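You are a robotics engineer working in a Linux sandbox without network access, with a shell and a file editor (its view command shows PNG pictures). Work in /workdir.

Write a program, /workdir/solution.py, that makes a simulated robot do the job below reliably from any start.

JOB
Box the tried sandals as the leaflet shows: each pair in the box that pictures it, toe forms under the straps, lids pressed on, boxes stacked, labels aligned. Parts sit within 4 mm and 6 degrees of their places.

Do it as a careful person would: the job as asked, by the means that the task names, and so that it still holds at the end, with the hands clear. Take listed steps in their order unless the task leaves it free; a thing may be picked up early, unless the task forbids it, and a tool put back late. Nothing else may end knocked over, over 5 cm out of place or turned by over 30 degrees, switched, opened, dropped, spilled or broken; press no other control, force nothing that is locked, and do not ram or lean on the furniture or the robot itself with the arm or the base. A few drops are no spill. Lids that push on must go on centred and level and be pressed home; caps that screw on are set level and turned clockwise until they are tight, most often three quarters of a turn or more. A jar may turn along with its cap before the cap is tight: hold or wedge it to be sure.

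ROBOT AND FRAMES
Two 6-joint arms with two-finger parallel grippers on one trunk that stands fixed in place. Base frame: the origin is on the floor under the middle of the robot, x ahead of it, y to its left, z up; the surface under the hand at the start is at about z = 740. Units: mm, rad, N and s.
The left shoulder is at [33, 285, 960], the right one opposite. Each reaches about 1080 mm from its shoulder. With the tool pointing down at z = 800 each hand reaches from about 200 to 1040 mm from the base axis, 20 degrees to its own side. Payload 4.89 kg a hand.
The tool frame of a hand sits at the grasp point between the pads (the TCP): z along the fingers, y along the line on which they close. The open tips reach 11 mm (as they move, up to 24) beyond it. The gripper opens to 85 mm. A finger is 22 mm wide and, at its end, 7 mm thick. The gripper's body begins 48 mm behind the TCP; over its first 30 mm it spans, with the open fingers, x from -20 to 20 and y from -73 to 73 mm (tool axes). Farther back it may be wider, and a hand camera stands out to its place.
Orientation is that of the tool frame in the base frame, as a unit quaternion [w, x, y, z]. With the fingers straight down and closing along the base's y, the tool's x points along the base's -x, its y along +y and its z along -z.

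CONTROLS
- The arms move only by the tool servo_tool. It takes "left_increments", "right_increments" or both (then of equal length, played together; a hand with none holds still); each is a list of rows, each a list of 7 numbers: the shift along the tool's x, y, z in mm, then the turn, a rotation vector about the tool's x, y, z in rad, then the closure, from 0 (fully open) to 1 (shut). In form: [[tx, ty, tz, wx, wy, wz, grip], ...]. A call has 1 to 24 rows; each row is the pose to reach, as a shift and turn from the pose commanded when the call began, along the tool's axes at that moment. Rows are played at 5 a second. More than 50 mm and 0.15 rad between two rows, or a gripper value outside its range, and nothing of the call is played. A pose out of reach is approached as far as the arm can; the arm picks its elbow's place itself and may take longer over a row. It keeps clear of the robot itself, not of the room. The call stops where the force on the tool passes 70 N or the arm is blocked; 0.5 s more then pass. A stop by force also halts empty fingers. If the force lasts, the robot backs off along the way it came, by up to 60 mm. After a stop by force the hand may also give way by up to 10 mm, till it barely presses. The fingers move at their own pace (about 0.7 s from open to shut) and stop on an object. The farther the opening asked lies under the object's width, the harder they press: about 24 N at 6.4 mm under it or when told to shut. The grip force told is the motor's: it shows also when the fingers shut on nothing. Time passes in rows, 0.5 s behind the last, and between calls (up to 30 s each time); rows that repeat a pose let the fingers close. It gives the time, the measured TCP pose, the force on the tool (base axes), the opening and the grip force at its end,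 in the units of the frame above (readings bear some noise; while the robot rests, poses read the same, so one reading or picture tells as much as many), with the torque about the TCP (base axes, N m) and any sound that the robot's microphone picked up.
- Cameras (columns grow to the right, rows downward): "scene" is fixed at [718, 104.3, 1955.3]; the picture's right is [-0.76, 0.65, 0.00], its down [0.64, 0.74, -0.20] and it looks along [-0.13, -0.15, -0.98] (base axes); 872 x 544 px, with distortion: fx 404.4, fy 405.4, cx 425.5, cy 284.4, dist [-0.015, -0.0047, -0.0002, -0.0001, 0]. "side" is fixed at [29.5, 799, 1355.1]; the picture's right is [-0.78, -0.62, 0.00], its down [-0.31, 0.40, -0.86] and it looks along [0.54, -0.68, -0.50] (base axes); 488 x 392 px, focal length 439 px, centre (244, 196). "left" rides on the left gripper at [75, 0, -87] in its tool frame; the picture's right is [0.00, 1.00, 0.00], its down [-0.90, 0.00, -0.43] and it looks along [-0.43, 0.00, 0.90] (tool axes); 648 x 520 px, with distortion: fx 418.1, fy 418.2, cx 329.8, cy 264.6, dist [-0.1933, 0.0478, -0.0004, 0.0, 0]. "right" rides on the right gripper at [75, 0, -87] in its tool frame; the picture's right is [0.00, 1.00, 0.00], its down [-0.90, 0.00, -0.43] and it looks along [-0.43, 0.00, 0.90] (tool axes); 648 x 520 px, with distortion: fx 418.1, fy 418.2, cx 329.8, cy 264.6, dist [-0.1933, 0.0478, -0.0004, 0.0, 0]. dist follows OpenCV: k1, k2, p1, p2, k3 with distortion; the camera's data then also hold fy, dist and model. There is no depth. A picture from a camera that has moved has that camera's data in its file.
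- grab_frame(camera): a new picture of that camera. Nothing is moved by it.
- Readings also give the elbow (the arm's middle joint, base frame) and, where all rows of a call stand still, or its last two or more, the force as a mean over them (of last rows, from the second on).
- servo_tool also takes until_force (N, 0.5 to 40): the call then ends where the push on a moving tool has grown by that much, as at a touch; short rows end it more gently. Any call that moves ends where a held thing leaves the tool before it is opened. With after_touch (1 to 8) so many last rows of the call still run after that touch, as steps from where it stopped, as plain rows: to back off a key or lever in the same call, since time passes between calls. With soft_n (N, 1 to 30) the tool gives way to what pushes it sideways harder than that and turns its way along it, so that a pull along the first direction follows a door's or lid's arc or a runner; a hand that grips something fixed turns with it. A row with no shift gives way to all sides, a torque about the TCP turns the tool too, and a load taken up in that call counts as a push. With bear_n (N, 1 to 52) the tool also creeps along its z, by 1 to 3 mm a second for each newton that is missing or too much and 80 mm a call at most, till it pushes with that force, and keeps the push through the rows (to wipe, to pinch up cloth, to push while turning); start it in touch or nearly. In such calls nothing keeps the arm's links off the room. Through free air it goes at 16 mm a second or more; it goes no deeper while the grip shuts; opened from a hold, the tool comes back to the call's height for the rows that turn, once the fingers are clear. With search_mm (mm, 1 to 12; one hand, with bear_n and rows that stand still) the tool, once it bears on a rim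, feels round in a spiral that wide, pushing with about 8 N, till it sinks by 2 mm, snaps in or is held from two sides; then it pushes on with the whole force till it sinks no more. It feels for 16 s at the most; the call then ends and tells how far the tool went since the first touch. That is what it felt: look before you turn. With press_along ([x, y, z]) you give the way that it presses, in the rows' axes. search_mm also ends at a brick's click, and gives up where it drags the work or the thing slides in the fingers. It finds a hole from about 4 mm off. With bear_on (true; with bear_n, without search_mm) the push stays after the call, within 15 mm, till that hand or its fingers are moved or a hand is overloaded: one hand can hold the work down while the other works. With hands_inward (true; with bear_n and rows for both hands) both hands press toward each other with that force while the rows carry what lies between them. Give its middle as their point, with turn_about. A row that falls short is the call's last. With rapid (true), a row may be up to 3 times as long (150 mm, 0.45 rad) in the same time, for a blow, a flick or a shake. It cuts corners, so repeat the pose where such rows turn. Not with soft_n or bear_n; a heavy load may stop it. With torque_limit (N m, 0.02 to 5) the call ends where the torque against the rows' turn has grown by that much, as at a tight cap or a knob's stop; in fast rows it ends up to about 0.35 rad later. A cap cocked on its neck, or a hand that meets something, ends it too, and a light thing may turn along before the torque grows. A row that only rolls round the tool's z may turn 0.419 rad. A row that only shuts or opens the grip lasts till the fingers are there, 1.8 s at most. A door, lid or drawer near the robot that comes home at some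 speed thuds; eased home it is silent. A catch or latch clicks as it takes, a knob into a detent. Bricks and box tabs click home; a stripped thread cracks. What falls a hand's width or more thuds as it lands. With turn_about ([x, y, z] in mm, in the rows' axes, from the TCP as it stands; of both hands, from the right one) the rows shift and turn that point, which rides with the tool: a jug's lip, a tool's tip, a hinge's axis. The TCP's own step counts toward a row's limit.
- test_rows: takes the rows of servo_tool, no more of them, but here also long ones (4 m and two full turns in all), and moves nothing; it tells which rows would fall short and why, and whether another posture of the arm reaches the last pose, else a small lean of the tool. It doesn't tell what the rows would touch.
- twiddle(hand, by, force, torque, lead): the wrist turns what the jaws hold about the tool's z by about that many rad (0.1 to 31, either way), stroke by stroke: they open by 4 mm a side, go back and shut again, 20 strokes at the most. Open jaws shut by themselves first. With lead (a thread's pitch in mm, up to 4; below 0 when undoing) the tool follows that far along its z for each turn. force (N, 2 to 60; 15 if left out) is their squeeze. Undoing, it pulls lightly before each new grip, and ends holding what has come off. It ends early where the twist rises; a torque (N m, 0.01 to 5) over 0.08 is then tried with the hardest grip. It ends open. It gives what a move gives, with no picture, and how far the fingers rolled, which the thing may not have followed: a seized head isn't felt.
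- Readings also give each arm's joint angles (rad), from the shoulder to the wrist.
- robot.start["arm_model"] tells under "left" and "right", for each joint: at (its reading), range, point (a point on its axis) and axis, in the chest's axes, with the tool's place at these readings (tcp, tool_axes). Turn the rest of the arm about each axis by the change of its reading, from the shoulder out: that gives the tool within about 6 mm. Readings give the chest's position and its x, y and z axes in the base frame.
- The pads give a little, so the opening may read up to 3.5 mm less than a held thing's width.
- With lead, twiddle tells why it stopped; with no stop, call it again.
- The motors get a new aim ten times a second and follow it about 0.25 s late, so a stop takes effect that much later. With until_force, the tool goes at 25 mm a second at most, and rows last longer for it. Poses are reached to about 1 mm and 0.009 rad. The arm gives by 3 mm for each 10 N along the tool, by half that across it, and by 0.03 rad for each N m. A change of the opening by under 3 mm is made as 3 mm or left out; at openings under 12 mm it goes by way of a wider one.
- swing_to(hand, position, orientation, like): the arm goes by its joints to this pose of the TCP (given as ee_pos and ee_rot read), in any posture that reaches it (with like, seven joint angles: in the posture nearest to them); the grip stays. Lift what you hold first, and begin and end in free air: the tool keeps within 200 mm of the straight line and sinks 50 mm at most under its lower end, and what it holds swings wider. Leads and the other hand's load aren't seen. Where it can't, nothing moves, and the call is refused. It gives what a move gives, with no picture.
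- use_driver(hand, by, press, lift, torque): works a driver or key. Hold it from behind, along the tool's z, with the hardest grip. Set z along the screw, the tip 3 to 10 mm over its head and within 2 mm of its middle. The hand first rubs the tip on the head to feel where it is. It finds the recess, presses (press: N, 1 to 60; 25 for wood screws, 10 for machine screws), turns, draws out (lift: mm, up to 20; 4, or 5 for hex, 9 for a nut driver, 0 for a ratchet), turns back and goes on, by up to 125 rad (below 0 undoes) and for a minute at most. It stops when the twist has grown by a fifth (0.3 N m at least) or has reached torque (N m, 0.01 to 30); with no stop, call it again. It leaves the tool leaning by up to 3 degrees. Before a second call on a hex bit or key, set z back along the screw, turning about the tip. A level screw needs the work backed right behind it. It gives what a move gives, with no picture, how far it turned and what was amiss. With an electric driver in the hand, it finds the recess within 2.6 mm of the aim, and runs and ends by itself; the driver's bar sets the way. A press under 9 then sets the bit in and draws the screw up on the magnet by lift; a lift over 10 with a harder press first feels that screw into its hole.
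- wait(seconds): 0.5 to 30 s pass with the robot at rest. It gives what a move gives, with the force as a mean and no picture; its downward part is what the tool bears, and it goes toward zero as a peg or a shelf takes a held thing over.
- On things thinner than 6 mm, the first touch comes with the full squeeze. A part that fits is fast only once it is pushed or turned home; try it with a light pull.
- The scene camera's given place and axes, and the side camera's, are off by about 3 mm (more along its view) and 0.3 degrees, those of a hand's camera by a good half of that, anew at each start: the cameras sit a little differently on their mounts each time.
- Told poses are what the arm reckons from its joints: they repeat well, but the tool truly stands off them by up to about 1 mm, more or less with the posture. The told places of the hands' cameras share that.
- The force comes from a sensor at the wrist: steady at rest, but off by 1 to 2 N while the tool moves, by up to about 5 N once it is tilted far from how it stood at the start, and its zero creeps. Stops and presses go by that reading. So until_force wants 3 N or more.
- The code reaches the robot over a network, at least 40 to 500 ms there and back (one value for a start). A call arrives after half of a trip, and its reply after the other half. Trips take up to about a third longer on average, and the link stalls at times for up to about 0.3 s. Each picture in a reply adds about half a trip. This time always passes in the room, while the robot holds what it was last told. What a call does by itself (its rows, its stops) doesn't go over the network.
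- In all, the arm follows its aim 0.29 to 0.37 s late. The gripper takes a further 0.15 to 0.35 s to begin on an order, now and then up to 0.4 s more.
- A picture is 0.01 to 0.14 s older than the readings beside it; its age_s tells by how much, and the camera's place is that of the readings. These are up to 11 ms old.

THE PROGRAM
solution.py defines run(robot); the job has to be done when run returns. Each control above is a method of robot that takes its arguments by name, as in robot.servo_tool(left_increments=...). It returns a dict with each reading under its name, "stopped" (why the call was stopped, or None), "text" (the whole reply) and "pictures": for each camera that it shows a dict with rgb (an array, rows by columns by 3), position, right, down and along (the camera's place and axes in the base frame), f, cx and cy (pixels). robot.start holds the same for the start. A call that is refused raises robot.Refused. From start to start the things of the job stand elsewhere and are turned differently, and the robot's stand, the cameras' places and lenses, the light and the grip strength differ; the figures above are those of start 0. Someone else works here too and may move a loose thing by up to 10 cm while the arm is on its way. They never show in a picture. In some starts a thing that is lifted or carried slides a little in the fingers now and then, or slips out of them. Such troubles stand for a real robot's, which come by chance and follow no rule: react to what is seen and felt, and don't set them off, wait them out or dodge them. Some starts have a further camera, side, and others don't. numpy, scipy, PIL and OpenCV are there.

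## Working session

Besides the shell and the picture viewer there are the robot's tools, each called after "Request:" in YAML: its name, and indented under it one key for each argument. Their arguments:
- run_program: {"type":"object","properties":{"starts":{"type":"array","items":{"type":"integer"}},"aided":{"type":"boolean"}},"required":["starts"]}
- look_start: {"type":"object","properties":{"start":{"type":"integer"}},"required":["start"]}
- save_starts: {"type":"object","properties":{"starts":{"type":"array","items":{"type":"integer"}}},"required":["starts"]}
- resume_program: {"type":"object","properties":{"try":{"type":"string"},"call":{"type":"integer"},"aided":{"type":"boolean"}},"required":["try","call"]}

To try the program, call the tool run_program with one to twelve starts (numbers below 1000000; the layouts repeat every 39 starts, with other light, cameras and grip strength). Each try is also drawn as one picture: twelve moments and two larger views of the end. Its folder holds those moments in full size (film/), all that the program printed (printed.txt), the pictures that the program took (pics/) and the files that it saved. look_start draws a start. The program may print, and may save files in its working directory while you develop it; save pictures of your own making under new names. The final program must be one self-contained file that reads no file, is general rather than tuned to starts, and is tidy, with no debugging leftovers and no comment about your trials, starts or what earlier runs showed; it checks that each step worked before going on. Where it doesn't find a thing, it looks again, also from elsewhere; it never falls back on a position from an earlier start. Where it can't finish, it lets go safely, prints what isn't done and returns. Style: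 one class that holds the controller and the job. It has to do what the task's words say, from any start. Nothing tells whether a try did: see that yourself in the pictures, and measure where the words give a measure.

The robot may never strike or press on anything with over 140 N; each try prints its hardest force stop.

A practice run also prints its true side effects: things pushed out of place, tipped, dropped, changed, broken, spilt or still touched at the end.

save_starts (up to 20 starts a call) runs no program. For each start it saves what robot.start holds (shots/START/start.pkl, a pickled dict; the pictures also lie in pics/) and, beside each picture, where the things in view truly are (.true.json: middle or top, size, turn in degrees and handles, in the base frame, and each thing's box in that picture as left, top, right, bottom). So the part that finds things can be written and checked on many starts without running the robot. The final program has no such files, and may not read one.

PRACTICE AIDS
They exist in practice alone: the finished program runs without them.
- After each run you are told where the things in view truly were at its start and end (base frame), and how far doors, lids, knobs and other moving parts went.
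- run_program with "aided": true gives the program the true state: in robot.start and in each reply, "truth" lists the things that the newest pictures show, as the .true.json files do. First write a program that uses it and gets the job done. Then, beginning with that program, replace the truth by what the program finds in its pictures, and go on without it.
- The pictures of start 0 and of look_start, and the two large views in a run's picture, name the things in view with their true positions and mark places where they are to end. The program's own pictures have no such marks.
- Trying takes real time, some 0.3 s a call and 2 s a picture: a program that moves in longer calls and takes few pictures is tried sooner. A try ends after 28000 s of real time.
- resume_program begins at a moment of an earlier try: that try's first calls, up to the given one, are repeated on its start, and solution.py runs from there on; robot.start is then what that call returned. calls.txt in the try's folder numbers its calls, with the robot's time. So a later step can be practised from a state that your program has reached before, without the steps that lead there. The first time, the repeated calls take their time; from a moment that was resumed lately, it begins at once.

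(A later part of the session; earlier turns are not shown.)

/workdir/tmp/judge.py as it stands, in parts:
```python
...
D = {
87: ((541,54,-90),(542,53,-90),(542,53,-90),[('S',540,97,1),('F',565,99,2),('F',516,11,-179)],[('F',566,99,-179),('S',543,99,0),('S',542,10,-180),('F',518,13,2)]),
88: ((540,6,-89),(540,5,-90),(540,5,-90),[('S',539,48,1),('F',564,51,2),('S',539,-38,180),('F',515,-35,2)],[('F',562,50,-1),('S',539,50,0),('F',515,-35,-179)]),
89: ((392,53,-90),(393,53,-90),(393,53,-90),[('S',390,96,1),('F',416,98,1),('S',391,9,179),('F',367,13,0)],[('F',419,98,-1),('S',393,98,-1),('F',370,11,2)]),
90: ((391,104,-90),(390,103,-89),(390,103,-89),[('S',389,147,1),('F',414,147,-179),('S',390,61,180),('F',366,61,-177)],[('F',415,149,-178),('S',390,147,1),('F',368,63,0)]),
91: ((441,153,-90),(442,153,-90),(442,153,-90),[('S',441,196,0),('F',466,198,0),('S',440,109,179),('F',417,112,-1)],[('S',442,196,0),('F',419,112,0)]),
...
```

View /workdir/tmp/last.png

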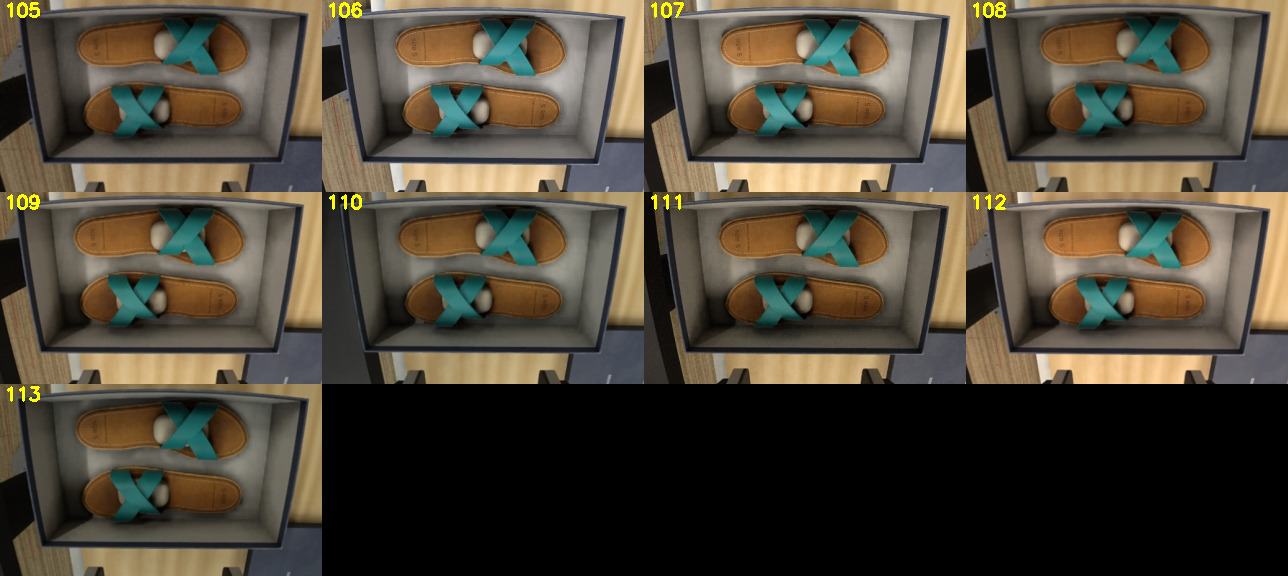

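```bash
cd /workdir && cat > tmp/bias.py <<'EOF'
import io, contextlib, collections, numpy as np
with contextlib.redirect_stdout(io.StringIO()): exec(open('tmp/judge.py').read())
W = {('S',1):(0,43),('S',0):(0,-43),('F',1):(24,44.5),('F',0):(-24,-41.3)}
E = collections.defaultdict(list)
for s,(lo,up,top,L,U) in D.items():
    E['stack'].append((up[0]-lo[0], up[1]-lo[1]))
    for name, T, b in (('coral',L,lo),('teal',U,up)):
        for t in T:
            k = (t[0], int(t[2] > b[1])); E[name, *k].append((t[1]-b[0]-W[k][0], t[2]-b[1]-W[k][1]))
for k,v in E.items():
    v=np.array(v); print(k, len(v), 'mean', v.mean(0).round(1), 'sd', v.std(0).round(1), 'max', np.hypot(*v.T).max().round(1), 'max if centred', np.hypot(*(v-v.mean(0)).T).max().round(1))
EOF
python tmp/bias.py
```

```text
stack 39 mean [ 0.5 -0.4] sd [0.8 0.7] max 2.2 max if centred 2.5
('coral', 'S', 1) 39 mean [-0.9  0.2] sd [0.9 0.7] max 3.0 max if centred 2.1
('coral', 'F', 1) 37 mean [-0.1 -0.1] sd [0.8 0.9] max 2.5 max if centred 2.4
('coral', 'F', 0) 39 mean [-0.5 -0.6] sd [0.8 1.3] max 3.4 max if centred 2.9
('teal', 'F', 1) 31 mean [-0.1  0.9] sd [1.3 1.2] max 4.0 max if centred 3.2
('teal', 'S', 1) 39 mean [-0.1  1.3] sd [0.8 0.9] max 3.2 max if centred 2.3
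('teal', 'S', 0) 11 mean [0.2 0.2] sd [0.7 0.6] max 1.4 max if centred 1.4
('teal', 'F', 0) 39 mean [-0.1  0.2] sd [1.1 1.2] max 3.4 max if centred 3.2
('coral', 'S', 0) 30 mean [-0.6 -1. ] sd [0.6 0.8] max 2.8 max if centred 2.1
```

```bash
cd /workdir && cmp solution.py runs/087_start113/solution.py && cmp solution.py runs/084_start87/solution.py && echo "file unchanged since the 39 tries"; grep -n -E 'open\(|truth|pickle|imwrite|imread|TODO|debug|trial' solution.py; grep -n 'print(' solution.py; grep -c '^class ' solution.py; awk 'length>120' solution.py | wc -l; python -m pyflakes solution.py 2>&1 | head -3
```

```text
file unchanged since the 39 tries
1215:                print(f'The toe form in the {sandal.shape.name} seems to be over 4 mm off its place.')
1234:            print(f"Stopped: {problem}. Not done: {', '.join(steps)}.")
1239:            print(f'The hands may not be clear: {problem}.')
1
0
python3.13: No module named pyflakes
```

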